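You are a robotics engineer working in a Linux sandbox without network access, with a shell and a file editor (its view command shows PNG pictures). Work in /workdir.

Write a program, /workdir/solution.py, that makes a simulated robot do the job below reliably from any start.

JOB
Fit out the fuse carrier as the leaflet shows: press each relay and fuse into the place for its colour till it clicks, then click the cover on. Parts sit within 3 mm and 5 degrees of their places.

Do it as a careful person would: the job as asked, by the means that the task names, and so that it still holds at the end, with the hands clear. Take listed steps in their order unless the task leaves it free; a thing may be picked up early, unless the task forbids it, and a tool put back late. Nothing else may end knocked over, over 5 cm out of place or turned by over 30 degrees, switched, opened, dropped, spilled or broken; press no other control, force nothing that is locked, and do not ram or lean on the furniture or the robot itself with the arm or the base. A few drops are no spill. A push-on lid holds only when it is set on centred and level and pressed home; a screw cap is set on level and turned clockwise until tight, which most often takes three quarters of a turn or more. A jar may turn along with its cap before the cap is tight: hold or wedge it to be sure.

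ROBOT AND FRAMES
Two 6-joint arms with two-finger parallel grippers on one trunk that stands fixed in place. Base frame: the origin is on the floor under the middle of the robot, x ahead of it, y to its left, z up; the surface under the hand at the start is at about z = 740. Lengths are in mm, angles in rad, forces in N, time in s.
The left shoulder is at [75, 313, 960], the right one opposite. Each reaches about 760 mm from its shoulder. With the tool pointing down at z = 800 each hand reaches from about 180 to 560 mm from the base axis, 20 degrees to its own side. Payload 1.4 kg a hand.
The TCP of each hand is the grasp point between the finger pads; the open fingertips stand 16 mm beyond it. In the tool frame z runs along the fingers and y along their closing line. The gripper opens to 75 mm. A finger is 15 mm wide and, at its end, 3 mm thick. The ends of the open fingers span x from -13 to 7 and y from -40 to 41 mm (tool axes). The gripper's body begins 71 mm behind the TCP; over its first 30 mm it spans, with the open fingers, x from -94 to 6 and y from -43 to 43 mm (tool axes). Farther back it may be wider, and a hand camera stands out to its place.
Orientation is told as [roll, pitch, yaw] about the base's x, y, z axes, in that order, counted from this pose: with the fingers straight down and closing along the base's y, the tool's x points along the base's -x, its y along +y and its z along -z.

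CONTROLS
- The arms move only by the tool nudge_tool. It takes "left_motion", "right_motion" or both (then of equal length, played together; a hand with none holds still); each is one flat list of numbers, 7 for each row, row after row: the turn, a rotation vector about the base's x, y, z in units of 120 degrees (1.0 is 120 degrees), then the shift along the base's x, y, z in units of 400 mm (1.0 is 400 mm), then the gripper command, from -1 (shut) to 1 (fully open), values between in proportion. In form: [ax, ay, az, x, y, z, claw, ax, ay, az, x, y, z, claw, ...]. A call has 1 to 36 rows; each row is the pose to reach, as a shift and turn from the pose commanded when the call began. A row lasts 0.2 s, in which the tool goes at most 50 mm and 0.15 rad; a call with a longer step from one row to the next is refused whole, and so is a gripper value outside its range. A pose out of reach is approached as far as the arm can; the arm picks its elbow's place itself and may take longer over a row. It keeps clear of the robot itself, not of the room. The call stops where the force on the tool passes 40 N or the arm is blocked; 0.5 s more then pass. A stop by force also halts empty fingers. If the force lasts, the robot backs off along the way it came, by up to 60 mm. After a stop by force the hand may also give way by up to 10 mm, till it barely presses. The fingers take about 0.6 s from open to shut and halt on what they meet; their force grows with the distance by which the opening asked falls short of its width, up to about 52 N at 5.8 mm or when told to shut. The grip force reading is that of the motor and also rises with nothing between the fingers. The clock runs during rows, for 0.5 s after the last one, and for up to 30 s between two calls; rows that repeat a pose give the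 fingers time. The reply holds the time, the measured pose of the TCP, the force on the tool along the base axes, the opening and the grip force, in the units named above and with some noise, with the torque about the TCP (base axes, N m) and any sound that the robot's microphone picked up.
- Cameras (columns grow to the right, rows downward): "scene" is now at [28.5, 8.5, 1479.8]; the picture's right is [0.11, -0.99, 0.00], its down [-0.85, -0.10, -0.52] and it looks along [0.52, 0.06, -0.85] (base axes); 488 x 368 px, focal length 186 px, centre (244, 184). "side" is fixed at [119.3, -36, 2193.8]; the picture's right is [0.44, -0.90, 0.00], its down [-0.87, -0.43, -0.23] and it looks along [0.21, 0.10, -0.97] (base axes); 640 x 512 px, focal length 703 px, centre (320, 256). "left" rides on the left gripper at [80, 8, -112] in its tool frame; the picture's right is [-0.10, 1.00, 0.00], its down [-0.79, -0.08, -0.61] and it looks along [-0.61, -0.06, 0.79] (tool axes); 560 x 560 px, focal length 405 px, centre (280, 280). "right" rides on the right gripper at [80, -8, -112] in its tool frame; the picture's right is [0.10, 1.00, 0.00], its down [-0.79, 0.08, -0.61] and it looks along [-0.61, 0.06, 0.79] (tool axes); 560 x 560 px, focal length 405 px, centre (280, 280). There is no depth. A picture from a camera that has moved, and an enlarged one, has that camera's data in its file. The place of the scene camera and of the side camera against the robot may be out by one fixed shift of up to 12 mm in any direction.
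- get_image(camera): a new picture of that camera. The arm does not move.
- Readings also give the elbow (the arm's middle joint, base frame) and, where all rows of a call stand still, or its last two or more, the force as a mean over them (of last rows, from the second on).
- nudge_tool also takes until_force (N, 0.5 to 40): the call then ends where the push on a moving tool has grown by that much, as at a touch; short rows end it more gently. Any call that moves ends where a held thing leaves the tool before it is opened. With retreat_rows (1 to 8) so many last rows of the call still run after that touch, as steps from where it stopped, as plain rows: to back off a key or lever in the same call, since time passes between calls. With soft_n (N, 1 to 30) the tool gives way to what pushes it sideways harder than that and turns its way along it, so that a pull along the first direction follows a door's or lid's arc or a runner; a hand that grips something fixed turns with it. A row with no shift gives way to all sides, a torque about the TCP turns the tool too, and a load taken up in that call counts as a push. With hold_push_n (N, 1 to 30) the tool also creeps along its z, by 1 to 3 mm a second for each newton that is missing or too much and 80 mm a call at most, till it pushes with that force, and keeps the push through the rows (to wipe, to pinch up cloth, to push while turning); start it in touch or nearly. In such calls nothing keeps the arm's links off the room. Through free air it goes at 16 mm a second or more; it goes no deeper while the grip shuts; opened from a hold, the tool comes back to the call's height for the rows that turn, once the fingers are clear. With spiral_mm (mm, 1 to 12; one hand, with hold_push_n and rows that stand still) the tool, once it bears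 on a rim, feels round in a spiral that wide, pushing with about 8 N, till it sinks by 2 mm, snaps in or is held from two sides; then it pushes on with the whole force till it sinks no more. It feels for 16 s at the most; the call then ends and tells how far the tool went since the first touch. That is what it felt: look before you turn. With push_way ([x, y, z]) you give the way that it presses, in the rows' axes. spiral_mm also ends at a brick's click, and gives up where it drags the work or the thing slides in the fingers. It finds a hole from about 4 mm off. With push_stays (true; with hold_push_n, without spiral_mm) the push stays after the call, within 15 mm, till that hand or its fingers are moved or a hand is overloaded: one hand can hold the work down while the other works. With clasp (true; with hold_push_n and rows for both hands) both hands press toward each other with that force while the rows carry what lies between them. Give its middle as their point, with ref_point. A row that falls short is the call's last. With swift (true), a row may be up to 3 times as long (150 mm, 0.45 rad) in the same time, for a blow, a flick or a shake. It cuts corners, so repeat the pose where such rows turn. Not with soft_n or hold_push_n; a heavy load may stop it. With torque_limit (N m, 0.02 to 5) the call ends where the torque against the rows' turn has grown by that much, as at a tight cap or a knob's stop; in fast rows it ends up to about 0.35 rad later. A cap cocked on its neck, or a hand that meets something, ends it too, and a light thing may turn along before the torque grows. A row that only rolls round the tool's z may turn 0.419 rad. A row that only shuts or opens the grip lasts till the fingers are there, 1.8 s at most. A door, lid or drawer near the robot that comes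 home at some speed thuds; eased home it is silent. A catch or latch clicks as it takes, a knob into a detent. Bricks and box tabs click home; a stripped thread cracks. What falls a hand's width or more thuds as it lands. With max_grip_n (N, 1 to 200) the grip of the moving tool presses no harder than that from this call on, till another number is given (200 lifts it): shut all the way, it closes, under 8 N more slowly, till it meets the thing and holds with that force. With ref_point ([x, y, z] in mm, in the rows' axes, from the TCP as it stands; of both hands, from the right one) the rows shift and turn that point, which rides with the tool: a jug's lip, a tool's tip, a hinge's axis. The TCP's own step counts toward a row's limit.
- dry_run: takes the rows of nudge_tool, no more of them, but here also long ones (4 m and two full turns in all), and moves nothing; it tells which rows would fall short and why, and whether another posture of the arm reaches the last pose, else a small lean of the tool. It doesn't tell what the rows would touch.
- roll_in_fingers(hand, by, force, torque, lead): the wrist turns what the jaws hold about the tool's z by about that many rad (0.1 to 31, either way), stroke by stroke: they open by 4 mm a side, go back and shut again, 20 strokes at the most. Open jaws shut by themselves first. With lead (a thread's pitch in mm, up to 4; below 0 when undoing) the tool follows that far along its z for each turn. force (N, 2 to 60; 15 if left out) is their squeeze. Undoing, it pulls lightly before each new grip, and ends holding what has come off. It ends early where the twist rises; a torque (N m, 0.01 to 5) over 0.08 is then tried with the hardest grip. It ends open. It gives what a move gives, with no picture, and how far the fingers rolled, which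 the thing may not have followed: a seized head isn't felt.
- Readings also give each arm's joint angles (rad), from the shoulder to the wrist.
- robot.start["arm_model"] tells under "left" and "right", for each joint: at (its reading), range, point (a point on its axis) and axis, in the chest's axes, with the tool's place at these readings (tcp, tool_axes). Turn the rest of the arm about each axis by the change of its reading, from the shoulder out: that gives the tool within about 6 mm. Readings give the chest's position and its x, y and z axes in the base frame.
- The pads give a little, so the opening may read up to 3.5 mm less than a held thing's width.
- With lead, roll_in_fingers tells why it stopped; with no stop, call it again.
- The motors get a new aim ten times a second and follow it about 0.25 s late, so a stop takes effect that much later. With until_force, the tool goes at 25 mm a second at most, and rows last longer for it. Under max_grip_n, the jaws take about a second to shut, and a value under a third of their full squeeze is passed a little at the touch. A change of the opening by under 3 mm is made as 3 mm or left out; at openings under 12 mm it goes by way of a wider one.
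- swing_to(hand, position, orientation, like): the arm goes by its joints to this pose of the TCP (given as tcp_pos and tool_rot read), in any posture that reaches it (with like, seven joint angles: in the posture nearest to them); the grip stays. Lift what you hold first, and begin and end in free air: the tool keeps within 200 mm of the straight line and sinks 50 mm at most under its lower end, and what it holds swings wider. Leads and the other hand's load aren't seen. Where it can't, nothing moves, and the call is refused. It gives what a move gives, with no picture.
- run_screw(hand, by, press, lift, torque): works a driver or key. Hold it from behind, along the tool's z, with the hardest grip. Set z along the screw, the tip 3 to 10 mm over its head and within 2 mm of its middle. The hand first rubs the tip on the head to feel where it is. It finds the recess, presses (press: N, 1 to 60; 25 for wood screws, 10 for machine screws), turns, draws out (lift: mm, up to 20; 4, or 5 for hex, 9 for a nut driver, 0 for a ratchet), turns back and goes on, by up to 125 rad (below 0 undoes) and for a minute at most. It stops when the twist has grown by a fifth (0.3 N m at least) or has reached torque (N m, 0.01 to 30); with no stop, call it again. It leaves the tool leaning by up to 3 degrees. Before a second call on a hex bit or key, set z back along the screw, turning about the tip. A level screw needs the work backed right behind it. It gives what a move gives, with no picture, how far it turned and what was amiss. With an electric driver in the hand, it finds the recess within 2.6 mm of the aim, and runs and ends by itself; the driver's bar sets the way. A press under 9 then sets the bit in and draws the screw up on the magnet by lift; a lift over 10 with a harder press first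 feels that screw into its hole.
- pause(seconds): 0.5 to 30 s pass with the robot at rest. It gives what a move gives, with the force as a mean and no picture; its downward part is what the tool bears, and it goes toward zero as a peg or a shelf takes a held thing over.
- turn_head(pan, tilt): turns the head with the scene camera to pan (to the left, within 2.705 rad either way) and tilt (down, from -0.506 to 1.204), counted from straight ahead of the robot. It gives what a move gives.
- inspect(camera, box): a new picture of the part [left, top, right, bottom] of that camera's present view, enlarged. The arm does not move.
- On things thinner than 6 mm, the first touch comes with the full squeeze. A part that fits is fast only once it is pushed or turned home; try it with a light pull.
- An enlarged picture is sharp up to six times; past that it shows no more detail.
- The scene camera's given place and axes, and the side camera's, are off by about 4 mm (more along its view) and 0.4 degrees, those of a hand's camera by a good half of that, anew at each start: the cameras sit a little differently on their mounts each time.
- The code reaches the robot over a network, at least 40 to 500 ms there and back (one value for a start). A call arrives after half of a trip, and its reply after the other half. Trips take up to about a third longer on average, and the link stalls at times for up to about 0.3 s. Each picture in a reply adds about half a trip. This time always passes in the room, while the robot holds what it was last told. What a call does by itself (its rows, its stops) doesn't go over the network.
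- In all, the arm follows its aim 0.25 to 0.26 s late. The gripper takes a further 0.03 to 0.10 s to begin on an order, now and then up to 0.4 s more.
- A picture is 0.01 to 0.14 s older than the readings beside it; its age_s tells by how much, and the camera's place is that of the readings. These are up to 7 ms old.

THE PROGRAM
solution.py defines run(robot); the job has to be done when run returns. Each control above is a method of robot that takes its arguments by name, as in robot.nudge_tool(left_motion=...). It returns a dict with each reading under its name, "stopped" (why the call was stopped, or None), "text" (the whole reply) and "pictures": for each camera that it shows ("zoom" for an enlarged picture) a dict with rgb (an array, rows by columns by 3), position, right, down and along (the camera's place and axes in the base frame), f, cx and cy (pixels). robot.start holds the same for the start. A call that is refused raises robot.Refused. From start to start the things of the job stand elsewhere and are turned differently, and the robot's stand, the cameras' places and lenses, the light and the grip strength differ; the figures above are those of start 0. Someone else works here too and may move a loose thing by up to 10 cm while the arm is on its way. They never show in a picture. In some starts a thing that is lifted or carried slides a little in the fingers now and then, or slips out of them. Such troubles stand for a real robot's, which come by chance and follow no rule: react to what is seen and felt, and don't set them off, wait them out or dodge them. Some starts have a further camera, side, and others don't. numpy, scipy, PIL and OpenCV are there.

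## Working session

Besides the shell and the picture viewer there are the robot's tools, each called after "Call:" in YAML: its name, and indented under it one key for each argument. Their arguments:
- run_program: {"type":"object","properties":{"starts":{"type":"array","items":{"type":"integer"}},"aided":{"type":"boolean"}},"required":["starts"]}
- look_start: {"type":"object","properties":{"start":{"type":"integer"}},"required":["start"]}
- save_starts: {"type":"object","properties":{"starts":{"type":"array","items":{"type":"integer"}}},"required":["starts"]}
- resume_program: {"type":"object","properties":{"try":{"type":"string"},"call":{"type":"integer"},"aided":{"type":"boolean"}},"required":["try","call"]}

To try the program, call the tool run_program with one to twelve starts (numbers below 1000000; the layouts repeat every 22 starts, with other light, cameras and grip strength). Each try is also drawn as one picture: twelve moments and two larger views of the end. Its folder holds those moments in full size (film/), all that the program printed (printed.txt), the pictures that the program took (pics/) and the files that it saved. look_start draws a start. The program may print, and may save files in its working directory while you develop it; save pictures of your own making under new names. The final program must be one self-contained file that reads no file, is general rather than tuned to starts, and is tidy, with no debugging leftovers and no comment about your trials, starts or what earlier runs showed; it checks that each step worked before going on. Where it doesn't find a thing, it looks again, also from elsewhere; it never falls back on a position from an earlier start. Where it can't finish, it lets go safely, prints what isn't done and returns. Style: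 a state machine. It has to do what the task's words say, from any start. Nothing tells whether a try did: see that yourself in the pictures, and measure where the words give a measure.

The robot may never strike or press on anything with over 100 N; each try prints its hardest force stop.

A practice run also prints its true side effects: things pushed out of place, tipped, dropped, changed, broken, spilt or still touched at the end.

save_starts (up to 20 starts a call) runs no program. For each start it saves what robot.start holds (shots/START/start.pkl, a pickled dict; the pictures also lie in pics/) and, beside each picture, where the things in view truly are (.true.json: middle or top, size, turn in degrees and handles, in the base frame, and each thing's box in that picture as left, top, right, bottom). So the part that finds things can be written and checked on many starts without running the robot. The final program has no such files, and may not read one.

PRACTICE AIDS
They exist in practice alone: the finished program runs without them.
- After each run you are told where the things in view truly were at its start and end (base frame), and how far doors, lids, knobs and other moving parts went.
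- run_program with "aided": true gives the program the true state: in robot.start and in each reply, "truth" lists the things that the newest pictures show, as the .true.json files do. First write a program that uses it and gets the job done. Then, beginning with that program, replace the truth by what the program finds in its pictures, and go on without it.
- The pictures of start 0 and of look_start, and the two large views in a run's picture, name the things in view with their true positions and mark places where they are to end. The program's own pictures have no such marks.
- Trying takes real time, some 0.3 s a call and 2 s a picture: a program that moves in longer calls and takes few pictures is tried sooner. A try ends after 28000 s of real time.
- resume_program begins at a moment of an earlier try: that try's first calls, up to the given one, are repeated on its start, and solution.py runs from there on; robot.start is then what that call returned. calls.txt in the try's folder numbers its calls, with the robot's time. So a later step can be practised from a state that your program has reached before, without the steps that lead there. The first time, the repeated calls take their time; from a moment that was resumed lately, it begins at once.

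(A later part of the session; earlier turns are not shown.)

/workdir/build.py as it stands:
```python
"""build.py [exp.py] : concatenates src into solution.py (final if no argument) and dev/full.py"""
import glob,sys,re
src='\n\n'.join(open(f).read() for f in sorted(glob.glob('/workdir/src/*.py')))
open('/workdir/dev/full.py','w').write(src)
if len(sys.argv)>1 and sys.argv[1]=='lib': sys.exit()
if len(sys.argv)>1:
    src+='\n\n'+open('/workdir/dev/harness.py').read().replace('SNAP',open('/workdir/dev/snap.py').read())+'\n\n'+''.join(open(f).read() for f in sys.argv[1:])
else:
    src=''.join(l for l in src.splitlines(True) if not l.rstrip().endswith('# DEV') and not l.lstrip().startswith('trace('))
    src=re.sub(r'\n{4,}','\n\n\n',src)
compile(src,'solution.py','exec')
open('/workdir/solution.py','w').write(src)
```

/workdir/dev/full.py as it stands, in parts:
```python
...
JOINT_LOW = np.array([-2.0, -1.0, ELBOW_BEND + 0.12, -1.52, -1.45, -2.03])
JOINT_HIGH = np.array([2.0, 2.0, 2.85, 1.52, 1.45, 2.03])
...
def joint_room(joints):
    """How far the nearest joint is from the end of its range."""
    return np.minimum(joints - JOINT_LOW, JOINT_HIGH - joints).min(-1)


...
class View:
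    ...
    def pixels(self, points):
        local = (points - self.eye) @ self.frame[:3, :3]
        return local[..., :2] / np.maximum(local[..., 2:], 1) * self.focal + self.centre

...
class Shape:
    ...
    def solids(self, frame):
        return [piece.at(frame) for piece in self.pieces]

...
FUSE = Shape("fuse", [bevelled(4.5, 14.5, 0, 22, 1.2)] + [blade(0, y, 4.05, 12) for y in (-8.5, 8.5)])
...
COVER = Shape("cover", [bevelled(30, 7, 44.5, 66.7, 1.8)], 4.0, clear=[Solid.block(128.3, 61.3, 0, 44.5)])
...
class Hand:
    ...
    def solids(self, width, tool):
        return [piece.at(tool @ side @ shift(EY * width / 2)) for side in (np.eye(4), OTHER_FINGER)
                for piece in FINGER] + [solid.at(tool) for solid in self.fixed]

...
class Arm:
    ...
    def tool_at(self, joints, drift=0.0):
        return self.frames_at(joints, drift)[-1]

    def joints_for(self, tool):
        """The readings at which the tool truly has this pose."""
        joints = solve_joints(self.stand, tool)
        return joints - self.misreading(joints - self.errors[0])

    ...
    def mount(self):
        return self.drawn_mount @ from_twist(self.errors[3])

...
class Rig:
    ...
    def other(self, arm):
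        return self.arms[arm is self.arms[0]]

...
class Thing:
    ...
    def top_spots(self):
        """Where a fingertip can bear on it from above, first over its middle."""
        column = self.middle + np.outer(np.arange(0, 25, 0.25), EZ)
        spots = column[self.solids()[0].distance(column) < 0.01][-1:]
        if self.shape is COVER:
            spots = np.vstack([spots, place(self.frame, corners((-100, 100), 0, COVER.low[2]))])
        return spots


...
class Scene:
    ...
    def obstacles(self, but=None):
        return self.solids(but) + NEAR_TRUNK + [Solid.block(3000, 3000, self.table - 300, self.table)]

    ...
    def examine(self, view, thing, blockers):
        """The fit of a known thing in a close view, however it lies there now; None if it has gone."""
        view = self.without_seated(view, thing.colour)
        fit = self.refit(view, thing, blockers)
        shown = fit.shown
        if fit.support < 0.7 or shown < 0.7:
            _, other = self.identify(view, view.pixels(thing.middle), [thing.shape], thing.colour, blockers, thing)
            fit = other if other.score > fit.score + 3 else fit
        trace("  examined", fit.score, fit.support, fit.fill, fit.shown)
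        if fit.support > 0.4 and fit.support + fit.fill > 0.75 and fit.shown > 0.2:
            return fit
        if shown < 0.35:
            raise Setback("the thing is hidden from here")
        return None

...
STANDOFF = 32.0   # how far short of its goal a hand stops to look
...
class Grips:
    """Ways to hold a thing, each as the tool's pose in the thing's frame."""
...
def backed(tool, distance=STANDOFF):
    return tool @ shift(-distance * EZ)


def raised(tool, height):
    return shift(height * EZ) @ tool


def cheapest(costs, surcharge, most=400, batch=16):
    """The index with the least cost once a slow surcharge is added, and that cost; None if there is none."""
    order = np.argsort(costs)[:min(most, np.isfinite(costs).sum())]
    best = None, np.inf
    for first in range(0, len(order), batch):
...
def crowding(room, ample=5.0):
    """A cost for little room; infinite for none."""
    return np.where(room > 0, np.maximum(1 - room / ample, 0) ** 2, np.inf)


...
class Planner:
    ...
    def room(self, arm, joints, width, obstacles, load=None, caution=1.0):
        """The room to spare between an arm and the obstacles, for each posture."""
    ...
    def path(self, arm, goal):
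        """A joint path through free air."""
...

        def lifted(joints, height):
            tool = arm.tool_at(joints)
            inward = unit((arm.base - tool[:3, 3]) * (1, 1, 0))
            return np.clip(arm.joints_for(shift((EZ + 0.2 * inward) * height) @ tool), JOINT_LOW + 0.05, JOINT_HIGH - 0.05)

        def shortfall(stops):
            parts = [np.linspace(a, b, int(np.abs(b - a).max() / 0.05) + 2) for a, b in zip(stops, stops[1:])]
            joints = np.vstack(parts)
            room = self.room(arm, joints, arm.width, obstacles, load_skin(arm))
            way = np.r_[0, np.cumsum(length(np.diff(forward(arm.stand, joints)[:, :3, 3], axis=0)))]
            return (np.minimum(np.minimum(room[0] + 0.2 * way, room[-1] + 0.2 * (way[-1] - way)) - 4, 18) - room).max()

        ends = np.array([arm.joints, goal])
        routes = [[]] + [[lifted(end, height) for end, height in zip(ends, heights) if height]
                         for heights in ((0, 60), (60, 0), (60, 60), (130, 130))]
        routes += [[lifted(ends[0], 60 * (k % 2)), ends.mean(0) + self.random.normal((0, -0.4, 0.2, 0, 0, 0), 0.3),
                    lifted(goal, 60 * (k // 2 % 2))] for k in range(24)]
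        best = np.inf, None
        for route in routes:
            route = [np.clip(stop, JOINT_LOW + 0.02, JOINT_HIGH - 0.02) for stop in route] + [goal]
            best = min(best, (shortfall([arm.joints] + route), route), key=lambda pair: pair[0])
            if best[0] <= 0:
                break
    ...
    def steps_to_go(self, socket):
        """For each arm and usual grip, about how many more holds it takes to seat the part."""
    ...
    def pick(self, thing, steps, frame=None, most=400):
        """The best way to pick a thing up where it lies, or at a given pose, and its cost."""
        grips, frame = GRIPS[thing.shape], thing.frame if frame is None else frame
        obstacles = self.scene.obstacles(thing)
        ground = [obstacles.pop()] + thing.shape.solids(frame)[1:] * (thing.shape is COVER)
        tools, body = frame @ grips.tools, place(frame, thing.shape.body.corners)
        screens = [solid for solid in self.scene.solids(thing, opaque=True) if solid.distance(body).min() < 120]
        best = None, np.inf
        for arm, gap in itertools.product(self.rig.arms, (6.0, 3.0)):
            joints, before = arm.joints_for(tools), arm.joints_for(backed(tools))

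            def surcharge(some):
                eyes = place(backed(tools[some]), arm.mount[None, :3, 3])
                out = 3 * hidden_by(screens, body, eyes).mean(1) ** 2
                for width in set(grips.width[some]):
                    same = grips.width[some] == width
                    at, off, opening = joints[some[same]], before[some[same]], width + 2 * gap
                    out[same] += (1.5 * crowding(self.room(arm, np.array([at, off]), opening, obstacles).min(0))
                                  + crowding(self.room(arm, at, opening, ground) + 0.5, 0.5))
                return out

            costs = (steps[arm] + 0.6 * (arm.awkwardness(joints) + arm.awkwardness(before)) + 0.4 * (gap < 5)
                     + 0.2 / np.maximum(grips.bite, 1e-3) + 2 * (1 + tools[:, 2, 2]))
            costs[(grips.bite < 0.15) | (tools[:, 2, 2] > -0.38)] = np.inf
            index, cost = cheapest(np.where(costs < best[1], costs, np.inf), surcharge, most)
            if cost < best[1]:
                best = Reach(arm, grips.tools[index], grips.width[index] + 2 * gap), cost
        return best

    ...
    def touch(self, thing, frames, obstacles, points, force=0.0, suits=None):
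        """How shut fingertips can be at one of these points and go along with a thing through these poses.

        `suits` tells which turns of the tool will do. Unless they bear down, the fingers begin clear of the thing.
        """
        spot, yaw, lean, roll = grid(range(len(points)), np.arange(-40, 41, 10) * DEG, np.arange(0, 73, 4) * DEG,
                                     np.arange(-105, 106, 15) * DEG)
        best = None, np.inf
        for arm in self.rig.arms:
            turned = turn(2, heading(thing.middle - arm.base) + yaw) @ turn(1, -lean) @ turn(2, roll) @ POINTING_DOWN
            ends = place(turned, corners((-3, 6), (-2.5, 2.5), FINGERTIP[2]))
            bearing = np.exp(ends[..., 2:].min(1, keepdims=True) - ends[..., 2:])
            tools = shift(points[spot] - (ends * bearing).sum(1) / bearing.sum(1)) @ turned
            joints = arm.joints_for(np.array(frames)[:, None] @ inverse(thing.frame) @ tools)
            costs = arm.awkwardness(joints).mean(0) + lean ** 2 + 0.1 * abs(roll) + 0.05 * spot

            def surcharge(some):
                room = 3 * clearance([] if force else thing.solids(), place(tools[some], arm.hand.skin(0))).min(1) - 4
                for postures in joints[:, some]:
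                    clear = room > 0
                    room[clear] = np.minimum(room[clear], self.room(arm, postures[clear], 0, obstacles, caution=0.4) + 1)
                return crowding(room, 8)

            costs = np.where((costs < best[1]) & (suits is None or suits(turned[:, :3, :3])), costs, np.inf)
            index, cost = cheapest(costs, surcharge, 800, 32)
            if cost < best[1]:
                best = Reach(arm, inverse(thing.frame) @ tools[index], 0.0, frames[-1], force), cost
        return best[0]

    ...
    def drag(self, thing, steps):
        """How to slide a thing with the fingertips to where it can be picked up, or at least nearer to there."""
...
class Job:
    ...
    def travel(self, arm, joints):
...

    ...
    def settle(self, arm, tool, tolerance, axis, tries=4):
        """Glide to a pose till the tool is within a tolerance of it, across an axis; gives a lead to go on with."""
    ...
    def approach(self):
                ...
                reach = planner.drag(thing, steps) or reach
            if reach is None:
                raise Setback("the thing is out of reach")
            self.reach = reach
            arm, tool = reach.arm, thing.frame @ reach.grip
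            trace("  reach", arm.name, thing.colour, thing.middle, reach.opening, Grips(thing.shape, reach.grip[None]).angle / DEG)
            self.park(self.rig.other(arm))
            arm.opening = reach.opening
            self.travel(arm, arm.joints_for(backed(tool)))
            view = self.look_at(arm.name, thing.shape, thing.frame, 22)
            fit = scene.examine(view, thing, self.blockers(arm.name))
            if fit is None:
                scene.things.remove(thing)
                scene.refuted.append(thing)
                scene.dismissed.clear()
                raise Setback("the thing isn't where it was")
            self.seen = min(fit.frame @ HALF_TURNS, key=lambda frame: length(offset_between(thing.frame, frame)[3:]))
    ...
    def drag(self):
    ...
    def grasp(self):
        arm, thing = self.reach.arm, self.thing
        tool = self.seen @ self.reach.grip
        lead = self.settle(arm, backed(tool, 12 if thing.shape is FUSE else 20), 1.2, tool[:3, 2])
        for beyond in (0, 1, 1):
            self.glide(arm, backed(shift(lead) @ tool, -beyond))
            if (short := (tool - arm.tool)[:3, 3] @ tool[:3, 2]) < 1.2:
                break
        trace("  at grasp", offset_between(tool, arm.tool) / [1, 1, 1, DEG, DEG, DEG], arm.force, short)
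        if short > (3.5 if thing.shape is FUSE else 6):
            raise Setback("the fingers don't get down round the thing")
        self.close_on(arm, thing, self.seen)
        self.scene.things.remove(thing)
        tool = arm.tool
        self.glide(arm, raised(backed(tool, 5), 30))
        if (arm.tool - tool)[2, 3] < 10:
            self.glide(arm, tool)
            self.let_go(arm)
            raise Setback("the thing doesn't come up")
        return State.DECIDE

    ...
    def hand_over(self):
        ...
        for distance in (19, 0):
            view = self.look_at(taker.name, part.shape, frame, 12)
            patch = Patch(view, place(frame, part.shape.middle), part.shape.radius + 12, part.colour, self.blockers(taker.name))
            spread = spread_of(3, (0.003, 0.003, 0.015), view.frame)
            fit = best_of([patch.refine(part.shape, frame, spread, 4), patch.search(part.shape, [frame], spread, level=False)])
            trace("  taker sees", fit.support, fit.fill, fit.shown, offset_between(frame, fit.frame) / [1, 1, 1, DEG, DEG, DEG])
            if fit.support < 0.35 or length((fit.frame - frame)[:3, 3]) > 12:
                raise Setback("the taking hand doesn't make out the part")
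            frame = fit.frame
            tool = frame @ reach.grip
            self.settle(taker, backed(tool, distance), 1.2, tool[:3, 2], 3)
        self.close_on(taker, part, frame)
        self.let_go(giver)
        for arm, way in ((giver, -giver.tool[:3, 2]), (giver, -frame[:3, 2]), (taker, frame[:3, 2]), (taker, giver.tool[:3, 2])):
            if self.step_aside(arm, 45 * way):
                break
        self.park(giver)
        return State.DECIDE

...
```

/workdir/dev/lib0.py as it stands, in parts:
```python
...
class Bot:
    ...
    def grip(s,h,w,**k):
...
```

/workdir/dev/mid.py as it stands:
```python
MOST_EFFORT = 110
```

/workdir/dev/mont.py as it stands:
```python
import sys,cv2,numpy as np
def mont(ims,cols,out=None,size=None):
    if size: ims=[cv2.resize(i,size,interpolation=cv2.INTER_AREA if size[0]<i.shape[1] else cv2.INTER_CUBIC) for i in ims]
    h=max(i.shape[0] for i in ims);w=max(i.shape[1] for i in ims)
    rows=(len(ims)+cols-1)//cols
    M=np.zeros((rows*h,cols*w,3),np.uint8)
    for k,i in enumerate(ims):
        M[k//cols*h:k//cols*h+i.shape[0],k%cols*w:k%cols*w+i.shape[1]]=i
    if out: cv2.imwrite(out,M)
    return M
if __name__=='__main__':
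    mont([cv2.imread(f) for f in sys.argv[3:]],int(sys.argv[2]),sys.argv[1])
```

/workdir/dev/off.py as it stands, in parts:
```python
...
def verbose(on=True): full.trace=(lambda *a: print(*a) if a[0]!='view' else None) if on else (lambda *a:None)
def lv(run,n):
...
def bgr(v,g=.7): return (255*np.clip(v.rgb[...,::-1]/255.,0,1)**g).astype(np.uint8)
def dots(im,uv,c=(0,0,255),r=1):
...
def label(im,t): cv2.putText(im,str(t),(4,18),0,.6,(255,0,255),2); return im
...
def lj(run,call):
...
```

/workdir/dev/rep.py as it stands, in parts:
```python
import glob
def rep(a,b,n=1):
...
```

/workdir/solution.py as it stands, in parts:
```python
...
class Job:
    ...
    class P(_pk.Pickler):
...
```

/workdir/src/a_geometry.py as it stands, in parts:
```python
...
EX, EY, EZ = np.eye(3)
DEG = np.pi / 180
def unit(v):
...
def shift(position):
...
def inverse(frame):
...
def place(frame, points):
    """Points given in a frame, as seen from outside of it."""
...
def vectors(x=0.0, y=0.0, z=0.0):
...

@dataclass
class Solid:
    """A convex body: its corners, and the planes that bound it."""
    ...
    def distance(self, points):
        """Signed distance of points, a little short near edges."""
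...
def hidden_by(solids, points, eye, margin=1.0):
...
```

```bash
cd /workdir/dev && cat > w6.py <<'E'
from off import *
np.set_printoptions(precision=0)
run='029_start16'
job=lj(run,'0832_RECOVER'); g=job.holder; r=job.reach; t=r.arm; P=job.planner
goal=t.joints_for(backed(r.frame@r.grip)); ob=job.scene.obstacles(); oa=g.solids(loaded=True)
J=np.linspace(t.joints,goal,30)
print(t.width,t.opening,r.frame[:3,3],goal*100)
print(P.room(t,J,t.width,ob)); print(P.room(t,J,t.width,oa))
for d in (60,100):
    mid=t.joints_for(backed(r.frame@r.grip,32+d)); print(joint_room(mid)*100)
    J=np.vstack([np.linspace(t.joints,mid,25),np.linspace(mid,goal,5)])
    print(P.room(t,J,t.width,ob)); print(P.room(t,J,t.width,oa))
E
python w6.py; grep -h "  path" ../runs/02[6-9]*/log.txt | awk '{v=$7; if(v>10)a++; else if(v>5)b++; else if(v>0)c++; else d++} END{print a,b,c,d}'
```

```text
47.2 21.0 [ 409. -255.  818.] [-105.   84.  188.  -88.  -15.  147.]
[30. 30. 30. 30. 30. 30. 30. 30. 30. 30. 30. 30. 30. 30. 30. 30. 30. 30. 30. 30. 30. 30. 30. 29. 30. 30. 30. 30. 27. 12.]
[ 30.  30.  30.  30.  30.  30.  30.  30.  30.  30.  30.  30.  30.  30.  30.  30.  30.  30.  30.  30.  30.  30.  30.  30.  30.  30.  30.  25. -13.   1.]
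54.849374147942875
[30. 30. 30. 30. 30. 30. 30. 30. 30. 30. 30. 30. 30. 30. 30. 30. 30. 30. 30. 30. 30. 30. 30. 27. -0. -0.  3.  8. 14. 12.]
[30. 30. 30. 30. 30. 30. 30. 30. 30. 30. 30. 30. 30. 30. 30. 30. 30. 30. 30. 30. 30. 30. 30. 16. 16. 16. 11.  5.  2.  1.]
50.572023851898564
[30. 30. 30. 30. 30. 30. 30. 30. 30. 30. 30. 30. 30. 30. 30. 30. 30. 30. 30. 30. 30. 30. 30. 23. -2. -2.  1.  3. 11. 12.]
[30. 30. 30. 30. 30. 30. 30. 30. 30. 30. 30. 30. 30. 30. 30. 30. 30. 30. 30. 30. 30. 30. 30. 30. 30. 30. 20.  9.  2.  1.]
4 3 5 2191
```

```bash
cd /workdir/dev && cat > e3.py <<'E'
from rep import *
rep("fit = other if other.score > fit.score + 3 else fit","fit = other if other.score > fit.score + 3 and (other.fill > 0.5 or other.score > 20) else fit")
rep('''def raised(tool, height):
    return shift(height * EZ) @ tool
''','''def raised(tool, height):
    return shift(vectors(z=height)) @ tool


def short_of(tool, shape, distance=STANDOFF):
    """Where a hand stops on its way to a grip: back along its fingers, and as far above the cover's long handle."""
    return raised(backed(tool, distance), distance * (1 + tool[..., 2, 2]) * (shape is COVER))
''')
rep('''        tools, body = frame @ grips.tools, place(frame, thing.shape.body.corners)
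''','''        tools, body = frame @ grips.tools, place(frame, thing.shape.body.corners)
        standoffs = short_of(tools, thing.shape)
''')
rep("joints, before = arm.joints_for(tools), arm.joints_for(backed(tools))","joints, before = arm.joints_for(tools), arm.joints_for(standoffs)")
rep("eyes = place(backed(tools[some]), arm.mount[None, :3, 3])","eyes = place(standoffs[some], arm.mount[None, :3, 3])")
rep("self.travel(arm, arm.joints_for(backed(tool)))","self.travel(arm, arm.joints_for(short_of(tool, thing.shape)))")
rep("lead = self.settle(arm, backed(tool, 12 if thing.shape is FUSE else 20), 1.2, tool[:3, 2])","lead = self.settle(arm, short_of(tool, thing.shape, 12 if thing.shape is FUSE else 20), 1.2, tool[:3, 2])")
rep('''            frame = fit.frame
            tool = frame @ reach.grip
            self.settle(taker, backed(tool, distance), 1.2, tool[:3, 2], 3)
''','''            tool, seen_hold = fit.frame @ reach.grip, inverse(giver.tool) @ fit.frame
            self.settle(taker, backed(tool, distance), 1.2, tool[:3, 2], 3)
            frame = giver.tool @ seen_hold   # the giving arm yields if the hands touch
''')
rep('''        def lifted(joints, height):
            tool = arm.tool_at(joints)
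            inward = unit((arm.base - tool[:3, 3]) * (1, 1, 0))
            return np.clip(arm.joints_for(shift((EZ + 0.2 * inward) * height) @ tool), JOINT_LOW + 0.05, JOINT_HIGH - 0.05)
''','''        def lifted(joints, height, back=0):
            tool = arm.tool_at(joints)
            way = EZ + 0.2 * unit((arm.base - tool[:3, 3]) * (1, 1, 0)) - back * tool[:3, 2]
            return np.clip(arm.joints_for(shift(unit(way) * height) @ tool), JOINT_LOW + 0.05, JOINT_HIGH - 0.05)
''')
rep('''        routes = [[]] + [[lifted(end, height) for end, height in zip(ends, heights) if height]
                         for heights in ((0, 60), (60, 0), (60, 60), (130, 130))]''','''        routes = [[]] + [[lifted(end, height, back) for end, height in zip(ends, heights) if height]
                         for back in (0, 2) for heights in ((0, 60), (60, 0), (60, 60), (130, 130))]''')
E
python e3.py; cd ..; python build.py lib; cd dev; cat > w6.py <<'E'
from off import *
verbose()
for st in ('0832_RECOVER','0835_RECOVER'):
    job=lj('029_start16',st); g=job.holder; r=job.reach; t=r.arm; P=job.planner
    P.path(t,t.joints_for(backed(r.frame@r.grip)))
verbose(False)
import os
for d in sorted(glob.glob('/workdir/runs/02[6-9]*')):
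    run=os.path.basename(d)
    l=[x for x in open(d+'/log.txt') if 'STATE APPROACH cover' in x]
    if l:
        job=lj(run,f'{int(l[0].split()[0][1:]):04d}_APPROACH'); P=job.planner
        r,c=P.pick(job.thing,P.steps_to_go(job.socket))
        print(run,job.thing.middle,round(c,2),r and Grips(COVER,r.grip[None]).angle/DEG)
E
python w6.py; dev=1; ./lg 029_start20 170 250 | grep -v -E "settle|STATE (RECOVER|CHOOSE|DECIDE)" | cut -c1-150; python tr.py 029_start20 651 25 60 | head
```

```text
  path left 1 11.939702306802243
c170 v43 186s STATE APPROACH K2 t=248
c170 v43 186s   reach right yellow [645.79 22.01 752.36] 0.00 [18.9]
c173 v44 191s   seen 0.86 0.97 1.00 [ 0.62 -0.54 -1.14 -0.1 0.27 -0.53] -1.24
c173 v44 191s STATE DRAG K2 t=261
c192 v46 203s gone cover dark [ 725.6 -266.55 795.96] 0.05 0.01 1.00
c192 v46 210s STATE APPROACH K2 t=280
c192 v46 211s   reach right yellow [ 642.27 -105.48 752.36] 0.00 [50.32]
c195 v47 216s   seen 0.84 0.97 0.43 [ 2.4 9.46 -1.24 -0.29 0.89 -5.55] -1.21
c195 v47 235s   reach right yellow [644.13 -94.82 752.36] 0.00 [30.61]
c198 v48 244s SETBACK the thing isn't where it was
c215 v50 253s STATE APPROACH K2 t=327
c215 v50 256s   reach right yellow [639.66 -93.01 755.75] 0.00 [-25.34]
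c218 v51 262s SETBACK the thing isn't where it was
c235 v53 273s STATE SEARCH K2 t=351
c238 v54 280s STATE APPROACH K2 t=362
c238 v54 280s   reach right yellow [641.77 -90.19 755.36] 0.00 [88.94]
c243 v55 286s   seen 0.89 0.96 1.00 [ 12.2 -33.17 -39.19 81.24 -54.37 69.57] -1.20
c243 v55 290s   reach right yellow [642.97 -94.88 752.36] 0.00 [-33.91]
c246 v56 296s   seen 0.58 0.60 0.90 [-0.46 2.6 -0.92 -0.09 -0.05 0.64] -0.95
c246 v56 296s STATE DRAG K2 t=388
c9 v1 relay 651 25 752 y-73 t90Traceback (most recent call last):
  File "/workdir/dev/w6.py", line 5, in <module>
    P.path(t,t.joints_for(backed(r.frame@r.grip)))
    ~~~~~~^^^^^^^^^^^^^^^^^^^^^^^^^^^^^^^^^^^^^^^^
  File "/workdir/dev/full.py", line 1601, in path
    raise Setback("no clear path")
full.Setback: no clear path
```

```bash
cd /workdir/dev && cat > e4.py <<'E'
from rep import *
rep('''        def lifted(joints, height, back=0):
            tool = arm.tool_at(joints)
            way = EZ + 0.2 * unit((arm.base - tool[:3, 3]) * (1, 1, 0)) - back * tool[:3, 2]
            return np.clip(arm.joints_for(shift(unit(way) * height) @ tool), JOINT_LOW + 0.05, JOINT_HIGH - 0.05)
''','''        def lifted(joints, height):
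            tool = arm.tool_at(joints)
            inward = unit((arm.base - tool[:3, 3]) * (1, 1, 0))
            return np.clip(arm.joints_for(shift((EZ + 0.2 * inward) * height) @ tool), JOINT_LOW + 0.05, JOINT_HIGH - 0.05)
''')
rep('''        routes = [[]] + [[lifted(end, height, back) for end, height in zip(ends, heights) if height]
                         for back in (0, 2) for heights in ((0, 60), (60, 0), (60, 60), (130, 130))]''','''        routes = [[]] + [[lifted(end, height) for end, height in zip(ends, heights) if height]
                         for heights in ((0, 60), (60, 0), (60, 60), (130, 130))]''')
E
python e4.py; cd ..; python build.py lib; cd dev; sed -i '2,6d' w6.py; python w6.py; grep -E "examined|cover" ../runs/029_start20/log.txt | awk '{c=substr($1,2)+0} c>=170 && c<=250'; python tr.py 029_start20 690 -190 130 | head; cat > w4.py <<'E'
from off import *
run='029_start20'; ims=[]
for n in (47,48,51,56):
    v=lv(run,n); im=bgr(v); dots(im,v.pixels(np.array([643,-95,752.])),r=3)
    ims.append(label(cv2.resize(im,(320,320)),n))
cv2.imwrite('/workdir/v/m1.png',np.hstack(ims))
E
python w4.py
```

```text
026_start0 [ 733.25 -185.16  795.93] 1.9 [-54.]
026_start1 [ 654.58 -277.1   795.83] 0.99 [-36.]
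026_start2 [ 791.61 -217.61  795.44] 4.57 [-66.]
028_start11 [ 704.23 -318.74  795.39] 1.7 [-54.]
028_start12 [ 647.93 -457.96  795.72] 0.97 [-36.]
028_start13 [ 705.45 -101.99  796.47] 1.63 [-54.]
028_start4 [ 624.16 -402.31  795.96] 0.87 [-30.]
028_start7 [ 739.96 -343.61  795.64] 4.65 [-66.]
029_start15 [ 693.9  -138.69  794.32] 4.38 [-60.]
029_start16 [ 754.56 -350.24  796.14] 1.75 [-54.]
029_start17 [ 496.97 -497.42  795.29] 0.44 [-12.]
029_start18 [ 671.97 -368.24  795.75] 1.12 [-36.]
029_start19 [ 685.66 -236.22  796.42] 1.49 [-48.]
029_start20 [ 671.83 -239.05  795.96] 1.2 [-42.]
c173 v44 191s   examined 121.04 0.86 0.97 1.00
c192 v46 203s gone cover dark [ 725.6 -266.55 795.96] 0.05 0.01 1.00
c192 v46 204s   found cover dark [ 671.83 -239.05 795.96] 249.78 0.73 0.77 0.96
c195 v47 216s   examined 92.05 0.84 0.97 0.43
c198 v48 244s   examined 11.30 0.37 0.67 0.67
c218 v51 262s   examined -4.45 0.34 0.45 0.71
c243 v55 286s   examined 129.47 0.89 0.96 1.00
c246 v56 296s   examined 37.87 0.58 0.60 0.90
c9 v1 cover 724 -266 773 y101 t0
c173 v44 cover 669 -225 773 y101 t0
c180 v45 relay 648 -91 752 y-78 t90 cover 670 -239 773 y102 t0
c254 v57 cover 670 -239 773 y102 t0
c1065 v240 cover 666 -240 803 y102 t1
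```

View /workdir/v/m1.png

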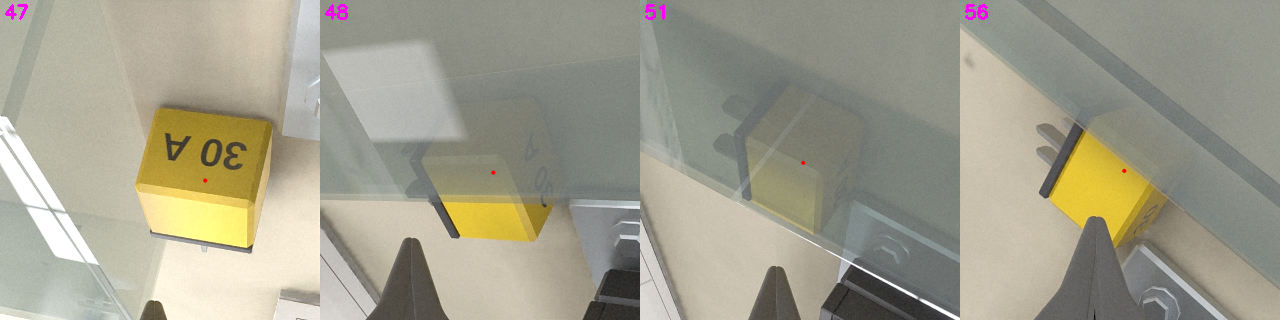

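```bash
cd /workdir/dev && grep -n "opaque\|, True)" ../src/*.py | cut -c1-190; grep -n "def hidden_by" -A12 ../src/*.py | cut -c1-170
```

```text
../src/e_shapes.py:20:        self.opaque, self.spacing = pieces, spacing
../src/e_shapes.py:49:        for index, piece in enumerate(self.opaque[:2]):
../src/j_scene.py:90:    def solids(self, but=None, opaque=False):
../src/j_scene.py:95:                out += socket.shape.solids(self.carrier @ socket.seat)[:1 if opaque else 2]
../src/j_scene.py:98:                out += thing.solids()[:1 if opaque and thing.shape is COVER else None]
../src/j_scene.py:156:        others = self.solids(but, opaque=True)
../src/j_scene.py:182:        patch = Patch(view, thing.middle, 1.3 * shape.radius + 16, thing.colour, self.solids(thing, True) + blockers)
../src/j_scene.py:201:                       or hidden_by(blockers + self.solids(thing, True), thing.middle, view.eye, 0)]
../src/j_scene.py:241:            known = self.solids(opaque=True)
../src/k_planner.py:188:        screens = [solid for solid in self.scene.solids(thing, opaque=True) if solid.distance(body).min() < 120]
../src/l_job.py:136:        blockers = self.blockers(arm.name) + self.scene.solids(opaque=True)[len(CARRIER_SOLIDS):]
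../src/l_job.py:137:        blockers += [piece.at(arm.tool @ arm.hold) for piece in arm.part.shape.opaque] if arm.part else []
../src/l_job.py:176:        others = [] if shape is COVER else scene.solids(socket, opaque=True)[len(CARRIER_SOLIDS):]
../src/a_geometry.py:150:def hidden_by(solids, points, eye, margin=1.0):
../src/a_geometry.py-151-    hidden = np.zeros((points - eye).shape[:-1], bool)
../src/a_geometry.py-152-    for solid in solids:
../src/a_geometry.py-153-        hidden |= solid.hides(points, eye, margin)
../src/a_geometry.py-154-    return hidden
../src/a_geometry.py-155-
../src/a_geometry.py-156-
../src/a_geometry.py-157-def clearance(solids, points, most=40.0):
../src/a_geometry.py-158-    """Distance of each point from the nearest body, up to a most."""
../src/a_geometry.py-159-    flat = points.reshape(-1, 3)
../src/a_geometry.py-160-    out = np.full(len(flat), float(most))
../src/a_geometry.py-161-    low, high = flat.min(0, initial=np.inf), flat.max(0, initial=-np.inf)
../src/a_geometry.py-162-    for solid in solids:
```

```bash
cd /workdir/dev && cat > e5.py <<'E'
from rep import *
rep("def solids(self, but=None, opaque=False):","def solids(self, but=None):")
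rep("[:1 if opaque else 2]","[:2]")
rep("out += thing.solids()[:1 if opaque and thing.shape is COVER else None]","out += thing.solids()")
rep("self.solids(but, opaque=True)","self.solids(but)")
rep("self.solids(thing, True)","self.solids(thing)",2)
rep("self.solids(opaque=True)","self.solids()")
rep("self.scene.solids(opaque=True)","self.scene.solids()")
rep("scene.solids(socket, opaque=True)","scene.solids(socket)")
rep("        screens = [solid for solid in self.scene.solids(thing, opaque=True) if solid.distance(body).min() < 120]\n","        screens = nearby(obstacles, body)\n")
rep('''                eyes = place(standoffs[some], arm.mount[None, :3, 3])
                out = 3 * hidden_by(screens, body, eyes).mean(1) ** 2
''','''                out = 3 * screening(arm, standoffs[some], body, screens)
''')
rep('''@dataclass
class Reach:''','''def nearby(solids, points):
    return [solid for solid in solids if solid.distance(points).min() < 120]


def screening(arm, tools, points, screens):
    """A cost, from 0 to 1, for points that the hand's camera doesn't see at each pose of the tool."""
    return hidden_by(screens, points, place(tools, arm.mount[None, :3, 3])).mean(1) ** 2


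@dataclass
class Reach:''')
rep('''                                     np.arange(-105, 106, 15) * DEG)
''','''                                     np.arange(-105, 106, 15) * DEG)
        body = thing.solids()[0].corners
        screens = nearby(obstacles[:-1], body)
''')
rep("                return crowding(room, 8)\n","                return crowding(room, 8) + screening(arm, backed(tools[some]), body, screens)\n")
E
python e5.py; cd ..; python build.py lib; cd dev; cat > w7.py <<'E'
from off import *
for run,st in (('029_start20','0192_APPROACH'),('029_start20','0215_APPROACH'),('029_start16','0617_APPROACH'),('029_start16','0695_APPROACH'),('029_start17','0458_APPROACH')):
    job=lj(run,st); P=job.planner; t=time.time(); r=P.drag(job.thing,P.steps_to_go(job.socket)); th=job.thing
    body=th.solids()[0].corners
    print(run,st,round(time.time()-t,1),(r.frame-th.frame)[:3,3],r.force,screening(r.arm,backed(th.frame@r.grip)[None],body,job.scene.solids(th))**.5)
E
python w7.py; cd ..; python build.py dev/mid.py
```

```text
029_start20 0192_APPROACH 1.2 [-142.    0.    0.] 2.0 [0.75]
029_start20 0215_APPROACH 3.1 [  0. 142.   0.] 3.6 [0.]
029_start16 0617_APPROACH 0.4 [   0. -142.    0.] 3.15 [0.04]
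029_start16 0695_APPROACH 0.4 [  36.75 -137.16    0.  ] 3.15 [0.08]
029_start17 0458_APPROACH 0.6 [ 71.   122.98   0.  ] 3.15 [0.21]
```

Call:
run_program:
  starts: [21,36,2,25,27,28,8,31]
  aided: true

```text
start 21: the program ran to its end; ended at 1457 s after 928 calls; force stops 0; side effects: none; picture: runs/030_start21/film.png
truly, at the start (base frame, mm): blade fuse middle [387.0, 204.0, 744.0], turned -6.0 degrees; blade fuse middle [664.0, 344.0, 744.0], turned -29.0 degrees; blade fuse middle [611.0, 364.0, 744.0], turned -81.0 degrees; blade fuse middle [463.0, 140.0, 744.0], turned -64.0 degrees; blade fuse middle [423.0, -10.0, 744.0], turned -145.0 degrees; blade fuse middle [344.0, -10.0, 744.0], turned 161.0 degrees; blade fuse middle [563.0, 131.0, 749.0], turned 82.0 degrees; blade fuse middle [508.0, 156.0, 744.0], turned -109.0 degrees; relay middle [393.0, -201.0, 752.0], turned -158.0 degrees; relay middle [329.0, -91.0, 752.0], turned -155.0 degrees; relay middle [219.0, -287.0, 752.0], turned 134.0 degrees; relay middle [396.0, -91.0, 752.0], turned -47.0 degrees; fuse cover middle [728.0, -408.0, 773.0], turned -79.0 degrees; relay rack middle [433.0, -315.0, 750.0], turned -99.0 degrees; fuse rack middle [553.0, 244.0, 750.0], turned -99.0 degrees
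truly, at the end (base frame, mm): blade fuse middle [526.0, 74.0, 785.0], turned 81.0 degrees; blade fuse middle [497.0, -120.0, 785.0], turned -99.0 degrees; blade fuse middle [518.0, 19.0, 785.0], turned 81.0 degrees; blade fuse middle [501.0, -92.0, 785.0], turned 81.0 degrees; blade fuse middle [510.0, -37.0, 785.0], turned 81.0 degrees; blade fuse middle [505.0, -65.0, 785.0], turned 81.0 degrees; blade fuse middle [514.0, -9.0, 785.0], turned 81.0 degrees; blade fuse middle [522.0, 46.0, 785.0], turned 81.0 degrees; relay middle [576.0, 52.0, 789.0], turned 81.0 degrees; relay middle [568.0, -3.0, 789.0], turned 82.0 degrees; relay middle [559.0, -58.0, 789.0], turned 80.0 degrees; relay middle [551.0, -114.0, 789.0], turned 81.0 degrees; fuse cover middle [537.0, -27.0, 806.0], turned -98.0 degrees; relay rack middle [433.0, -315.0, 750.0], turned -99.0 degrees
Done: all relays and fuses and the cover are home.

start 36: the program ran to its end; ended at 1605 s after 1052 calls; force stops 0; side effects: none; picture: runs/030_start36/film.png
truly, at the start (base frame, mm): blade fuse middle [554.0, 31.0, 744.0], turned -145.0 degrees; blade fuse middle [338.0, 9.0, 744.0], turned -41.0 degrees; blade fuse middle [610.0, -202.0, 744.0], turned 40.0 degrees; blade fuse middle [319.0, -117.0, 744.0], turned -154.0 degrees; blade fuse middle [677.0, 52.0, 744.0], turned -36.0 degrees; blade fuse middle [608.0, -24.0, 748.0], turned -11.0 degrees; blade fuse middle [426.0, 176.0, 744.0], turned 134.0 degrees; blade fuse middle [368.0, 86.0, 744.0], turned -78.0 degrees; relay middle [670.0, -389.0, 752.0], turned 174.0 degrees; relay middle [307.0, -401.0, 752.0], turned -6.0 degrees; relay middle [623.0, -537.0, 752.0], turned 61.0 degrees; relay middle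 [300.0, -205.0, 752.0], turned -15.0 degrees; fuse cover middle [489.0, -456.0, 773.0], turned -98.0 degrees; relay rack middle [383.0, -420.0, 750.0], turned -101.0 degrees; fuse rack middle [531.0, 136.0, 750.0], turned -101.0 degrees
truly, at the end (base frame, mm): blade fuse middle [495.0, -37.0, 785.0], turned 79.0 degrees; blade fuse middle [490.0, -64.0, 785.0], turned -101.0 degrees; blade fuse middle [485.0, -92.0, 785.0], turned 79.0 degrees; blade fuse middle [478.0, -119.0, 785.0], turned -101.0 degrees; blade fuse middle [473.0, -147.0, 785.0], turned -101.0 degrees; blade fuse middle [467.0, -174.0, 785.0], turned -101.0 degrees; blade fuse middle [462.0, -202.0, 785.0], turned 79.0 degrees; blade fuse middle [457.0, -229.0, 785.0], turned 79.0 degrees; relay middle [522.0, -171.0, 789.0], turned 78.0 degrees; relay middle [533.0, -116.0, 789.0], turned -101.0 degrees; relay middle [545.0, -61.0, 789.0], turned 79.0 degrees; relay middle [511.0, -226.0, 789.0], turned 79.0 degrees; fuse cover middle [501.0, -138.0, 806.0], turned 79.0 degrees; relay rack middle [383.0, -420.0, 750.0], turned -101.0 degrees
Done: all relays and fuses and the cover are home.

start 2: the program ran to its end; ended at 1585 s after 1078 calls; force stops 0; side effects: none; picture: runs/030_start2/film.png
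truly, at the start (base frame, mm): blade fuse middle [557.0, 598.0, 744.0], turned -22.0 degrees; blade fuse middle [229.0, 336.0, 744.0], turned -147.0 degrees; blade fuse middle [569.0, 384.0, 744.0], turned -17.0 degrees; blade fuse middle [341.0, 358.0, 744.0], turned 71.0 degrees; blade fuse middle [589.0, 296.0, 744.0], turned 93.0 degrees; blade fuse middle [569.0, 491.0, 744.0], turned -158.0 degrees; blade fuse middle [415.0, 335.0, 750.0], turned 85.0 degrees; blade fuse middle [290.0, 169.0, 744.0], turned 12.0 degrees; relay middle [255.0, -121.0, 752.0], turned 146.0 degrees; relay middle [557.0, -70.0, 752.0], turned -85.0 degrees; relay middle [346.0, 112.0, 752.0], turned -92.0 degrees; relay middle [598.0, 161.0, 752.0], turned 155.0 degrees; fuse cover middle [702.0, -185.0, 773.0], turned -179.0 degrees; fuse rack middle [424.0, 459.0, 750.0], turned -85.0 degrees; relay rack middle [444.0, -111.0, 750.0], turned -85.0 degrees
truly, at the end (base frame, mm): blade fuse middle [453.0, 149.0, 785.0], turned -85.0 degrees; blade fuse middle [458.0, 93.0, 785.0], turned -85.0 degrees; blade fuse middle [445.0, 232.0, 785.0], turned -85.0 degrees; blade fuse middle [448.0, 204.0, 785.0], turned -85.0 degrees; blade fuse middle [450.0, 177.0, 785.0], turned -85.0 degrees; blade fuse middle [439.0, 288.0, 785.0], turned -85.0 degrees; blade fuse middle [455.0, 121.0, 785.0], turned -85.0 degrees; blade fuse middle [442.0, 260.0, 785.0], turned -85.0 degrees; relay middle [493.0, 279.0, 789.0], turned 96.0 degrees; relay middle [499.0, 223.0, 789.0], turned -84.0 degrees; relay middle [504.0, 168.0, 789.0], turned 96.0 degrees; relay middle [510.0, 112.0, 789.0], turned 95.0 degrees; fuse cover middle [475.0, 193.0, 806.0], turned -85.0 degrees; fuse rack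 middle [424.0, 459.0, 750.0], turned -85.0 degrees
Done: all relays and fuses and the cover are home.

start 25: the program ran to its end; ended at 1355 s after 974 calls; force stops 0; side effects: none; picture: runs/030_start25/film.png
truly, at the start (base frame, mm): blade fuse middle [366.0, 216.0, 747.0], turned -167.0 degrees; blade fuse middle [261.0, 152.0, 744.0], turned -121.0 degrees; blade fuse middle [550.0, 167.0, 748.0], turned 13.0 degrees; blade fuse middle [289.0, 394.0, 744.0], turned -10.0 degrees; blade fuse middle [348.0, 155.0, 744.0], turned 86.0 degrees; blade fuse middle [295.0, 253.0, 744.0], turned 172.0 degrees; blade fuse middle [559.0, 278.0, 744.0], turned 20.0 degrees; blade fuse middle [498.0, 494.0, 744.0], turned -55.0 degrees; relay middle [320.0, -3.0, 752.0], turned -71.0 degrees; relay middle [392.0, -215.0, 752.0], turned 170.0 degrees; relay middle [751.0, -75.0, 752.0], turned 108.0 degrees; relay middle [319.0, 84.0, 752.0], turned 72.0 degrees; fuse cover middle [692.0, -224.0, 773.0], turned 173.0 degrees; relay rack middle [480.0, -179.0, 750.0], turned -77.0 degrees; fuse rack middle [390.0, 385.0, 750.0], turned -77.0 degrees
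truly, at the end (base frame, mm): blade fuse middle [457.0, 80.0, 785.0], turned 103.0 degrees; blade fuse middle [469.0, 26.0, 785.0], turned 103.0 degrees; blade fuse middle [439.0, 162.0, 785.0], turned 103.0 degrees; blade fuse middle [463.0, 53.0, 785.0], turned -77.0 degrees; blade fuse middle [451.0, 108.0, 785.0], turned 103.0 degrees; blade fuse middle [426.0, 217.0, 785.0], turned 103.0 degrees; blade fuse middle [445.0, 135.0, 785.0], turned 103.0 degrees; blade fuse middle [433.0, 190.0, 785.0], turned -77.0 degrees; relay middle [481.0, 215.0, 789.0], turned 103.0 degrees; relay middle [493.0, 160.0, 789.0], turned 103.0 degrees; relay middle [505.0, 105.0, 789.0], turned 103.0 degrees; relay middle [518.0, 51.0, 789.0], turned 103.0 degrees; fuse cover middle [473.0, 127.0, 806.0], turned -77.0 degrees; fuse rack middle [390.0, 385.0, 750.0], turned -77.0 degrees
Done: all relays and fuses and the cover are home.

start 27: the program ran to its end; ended at 2085 s after 1272 calls; force stops 1, the hardest at 40 N; side effects: none; picture: runs/030_start27/film.png
truly, at the start (base frame, mm): blade fuse middle [507.0, 133.0, 744.0], turned -13.0 degrees; blade fuse middle [571.0, 396.0, 744.0], turned 55.0 degrees; blade fuse middle [374.0, 69.0, 744.0], turned 119.0 degrees; blade fuse middle [706.0, 290.0, 744.0], turned 153.0 degrees; blade fuse middle [632.0, 198.0, 744.0], turned -133.0 degrees; blade fuse middle [638.0, -63.0, 744.0], turned 174.0 degrees; blade fuse middle [398.0, -58.0, 744.0], turned 49.0 degrees; blade fuse middle [588.0, -31.0, 744.0], turned -73.0 degrees; relay middle [287.0, -47.0, 752.0], turned 131.0 degrees; relay middle [313.0, -373.0, 752.0], turned -1.0 degrees; relay middle [618.0, -121.0, 752.0], turned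 39.0 degrees; relay middle [321.0, -294.0, 752.0], turned 136.0 degrees; fuse cover middle [580.0, -384.0, 773.0], turned 78.0 degrees; relay rack middle [401.0, -334.0, 750.0], turned -96.0 degrees; fuse rack middle [500.0, 228.0, 750.0], turned -96.0 degrees
truly, at the end (base frame, mm): blade fuse middle [464.0, -82.0, 785.0], turned 84.0 degrees; blade fuse middle [477.0, 29.0, 785.0], turned 84.0 degrees; blade fuse middle [473.0, 1.0, 785.0], turned -96.0 degrees; blade fuse middle [460.0, -110.0, 785.0], turned 84.0 degrees; blade fuse middle [467.0, -54.0, 785.0], turned -96.0 degrees; blade fuse middle [479.0, 57.0, 785.0], turned 84.0 degrees; blade fuse middle [470.0, -26.0, 785.0], turned -96.0 degrees; blade fuse middle [458.0, -138.0, 785.0], turned 84.0 degrees; relay middle [518.0, -74.0, 789.0], turned -97.0 degrees; relay middle [524.0, -18.0, 789.0], turned 83.0 degrees; relay middle [543.0, 169.0, 772.0], turned -2.0 degrees; relay middle [511.0, -130.0, 789.0], turned 83.0 degrees; fuse cover middle [494.0, -43.0, 806.0], turned 83.0 degrees; relay rack middle [401.0, -334.0, 750.0], turned -96.0 degrees
Done: all relays and fuses and the cover are home.

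start 28: the program ran to its end; ended at 2010 s after 1174 calls; force stops 0; side effects: none; picture: runs/030_start28/film.png
truly, at the start (base frame, mm): blade fuse middle [434.0, 239.0, 744.0], turned -59.0 degrees; blade fuse middle [706.0, -13.0, 744.0], turned 169.0 degrees; blade fuse middle [489.0, 59.0, 744.0], turned 163.0 degrees; blade fuse middle [404.0, 72.0, 744.0], turned 62.0 degrees; blade fuse middle [654.0, -158.0, 744.0], turned -88.0 degrees; blade fuse middle [523.0, 107.0, 746.0], turned 123.0 degrees; blade fuse middle [367.0, -16.0, 744.0], turned -44.0 degrees; blade fuse middle [721.0, 88.0, 744.0], turned 82.0 degrees; relay middle [328.0, -381.0, 752.0], turned 93.0 degrees; relay middle [376.0, -116.0, 752.0], turned -33.0 degrees; relay middle [337.0, -166.0, 752.0], turned 87.0 degrees; relay middle [612.0, -221.0, 754.0], turned 78.0 degrees; fuse cover middle [602.0, -482.0, 773.0], turned -119.0 degrees; relay rack middle [438.0, -360.0, 750.0], turned -101.0 degrees
truly, at the end (base frame, mm): blade fuse middle [549.0, 23.0, 785.0], turned 79.0 degrees; blade fuse middle [511.0, -169.0, 785.0], turned 79.0 degrees; blade fuse middle [538.0, -32.0, 785.0], turned 79.0 degrees; blade fuse middle [516.0, -142.0, 785.0], turned 79.0 degrees; blade fuse middle [527.0, -87.0, 785.0], turned -101.0 degrees; blade fuse middle [522.0, -114.0, 785.0], turned -101.0 degrees; blade fuse middle [533.0, -59.0, 785.0], turned 79.0 degrees; blade fuse middle [544.0, -4.0, 785.0], turned 79.0 degrees; relay middle [576.0, -111.0, 789.0], turned 78.0 degrees; relay middle [587.0, -56.0, 789.0], turned 78.0 degrees; relay middle [598.0, -1.0, 789.0], turned 79.0 degrees; relay middle [565.0, -166.0, 789.0], turned 78.0 degrees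; fuse cover middle [555.0, -78.0, 806.0], turned -101.0 degrees; relay rack middle [438.0, -360.0, 750.0], turned -101.0 degrees
Done: all relays and fuses and the cover are home.

start 8: the program ran to its end; ended at 857 s after 627 calls; force stops 0; side effects: none; picture: runs/030_start8/film.png
truly, at the start (base frame, mm): blade fuse middle [540.0, 125.0, 744.0], turned 178.0 degrees; blade fuse middle [706.0, 217.0, 744.0], turned -25.0 degrees; blade fuse middle [700.0, 147.0, 744.0], turned -33.0 degrees; blade fuse middle [425.0, 263.0, 744.0], turned 113.0 degrees; blade fuse middle [389.0, -24.0, 744.0], turned -162.0 degrees; blade fuse middle [523.0, 377.0, 744.0], turned 121.0 degrees; blade fuse middle [638.0, -15.0, 747.0], turned -8.0 degrees; blade fuse middle [432.0, 53.0, 744.0], turned -114.0 degrees; relay middle [401.0, -171.0, 752.0], turned -160.0 degrees; relay middle [360.0, -422.0, 752.0], turned -127.0 degrees; relay middle [480.0, -212.0, 755.0], turned -135.0 degrees; relay middle [529.0, -498.0, 752.0], turned 177.0 degrees; fuse cover middle [649.0, -355.0, 773.0], turned -7.0 degrees; relay rack middle [442.0, -337.0, 750.0], turned -98.0 degrees; fuse rack middle [559.0, 222.0, 750.0], turned -98.0 degrees
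truly, at the end (base frame, mm): blade fuse middle [540.0, 125.0, 744.0], turned 178.0 degrees; blade fuse middle [706.0, 217.0, 744.0], turned -25.0 degrees; blade fuse middle [700.0, 147.0, 744.0], turned -33.0 degrees; blade fuse middle [425.0, 263.0, 744.0], turned 113.0 degrees; blade fuse middle [389.0, -24.0, 744.0], turned -162.0 degrees; blade fuse middle [523.0, 377.0, 744.0], turned 121.0 degrees; blade fuse middle [638.0, -15.0, 747.0], turned -8.0 degrees; blade fuse middle [432.0, 53.0, 744.0], turned -114.0 degrees; relay middle [584.0, 30.0, 789.0], turned 82.0 degrees; relay middle [296.0, 33.0, 759.0], turned 119.0 degrees; relay middle [480.0, -212.0, 755.0], turned -135.0 degrees; relay middle [529.0, -498.0, 752.0], turned 177.0 degrees; fuse cover middle [649.0, -355.0, 773.0], turned -7.0 degrees; relay rack middle [442.0, -337.0, 750.0], turned -98.0 degrees
Not done: K2, K3, K4, F1, F2, F3, F4, F5, F6, F7, F8, cover. Last trouble: stopped in row 7 (right hand): the held thing left the tool; the commanded pose is now the measured one.

start 31: the program ran to its end; ended at 1197 s after 627 calls; force stops 0; side effects: none; picture: runs/030_start31/film.png
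truly, at the start (base frame, mm): blade fuse middle [567.0, 358.0, 744.0], turned 116.0 degrees; blade fuse middle [633.0, 272.0, 744.0], turned 71.0 degrees; blade fuse middle [366.0, 115.0, 744.0], turned -52.0 degrees; blade fuse middle [594.0, 210.0, 744.0], turned 108.0 degrees; blade fuse middle [652.0, 129.0, 744.0], turned -119.0 degrees; blade fuse middle [293.0, 202.0, 744.0], turned 124.0 degrees; blade fuse middle [358.0, 198.0, 744.0], turned -75.0 degrees; blade fuse middle [644.0, 0.0, 744.0], turned -55.0 degrees; relay middle [261.0, -246.0, 752.0], turned -163.0 degrees; relay middle [336.0, -75.0, 752.0], turned 156.0 degrees; relay middle [277.0, -360.0, 752.0], turned -123.0 degrees; relay middle [327.0, -8.0, 752.0], turned 92.0 degrees; fuse cover middle [623.0, -414.0, 773.0], turned 159.0 degrees; fuse rack middle [505.0, 219.0, 750.0], turned -96.0 degrees; relay rack middle [408.0, -344.0, 750.0], turned -96.0 degrees
truly, at the end (base frame, mm): blade fuse middle [567.0, 358.0, 744.0], turned 116.0 degrees; blade fuse middle [633.0, 272.0, 744.0], turned 71.0 degrees; blade fuse middle [366.0, 115.0, 744.0], turned -52.0 degrees; blade fuse middle [594.0, 210.0, 744.0], turned 108.0 degrees; blade fuse middle [652.0, 129.0, 744.0], turned -119.0 degrees; blade fuse middle [293.0, 202.0, 744.0], turned 124.0 degrees; blade fuse middle [358.0, 198.0, 744.0], turned -75.0 degrees; blade fuse middle [644.0, 0.0, 744.0], turned -55.0 degrees; relay middle [489.0, -94.0, 792.0], turned -111.0 degrees; relay middle [530.0, -28.0, 789.0], turned 84.0 degrees; relay middle [536.0, 28.0, 789.0], turned 84.0 degrees; relay middle [518.0, -139.0, 789.0], turned 83.0 degrees; fuse cover middle [610.0, -509.0, 773.0], turned 160.0 degrees; relay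 rack middle [408.0, -344.0, 750.0], turned -96.0 degrees
Not done: K3, F1, F2, F3, F4, F5, F6, F7, F8, cover. Last trouble: the thing is out of reach.
```

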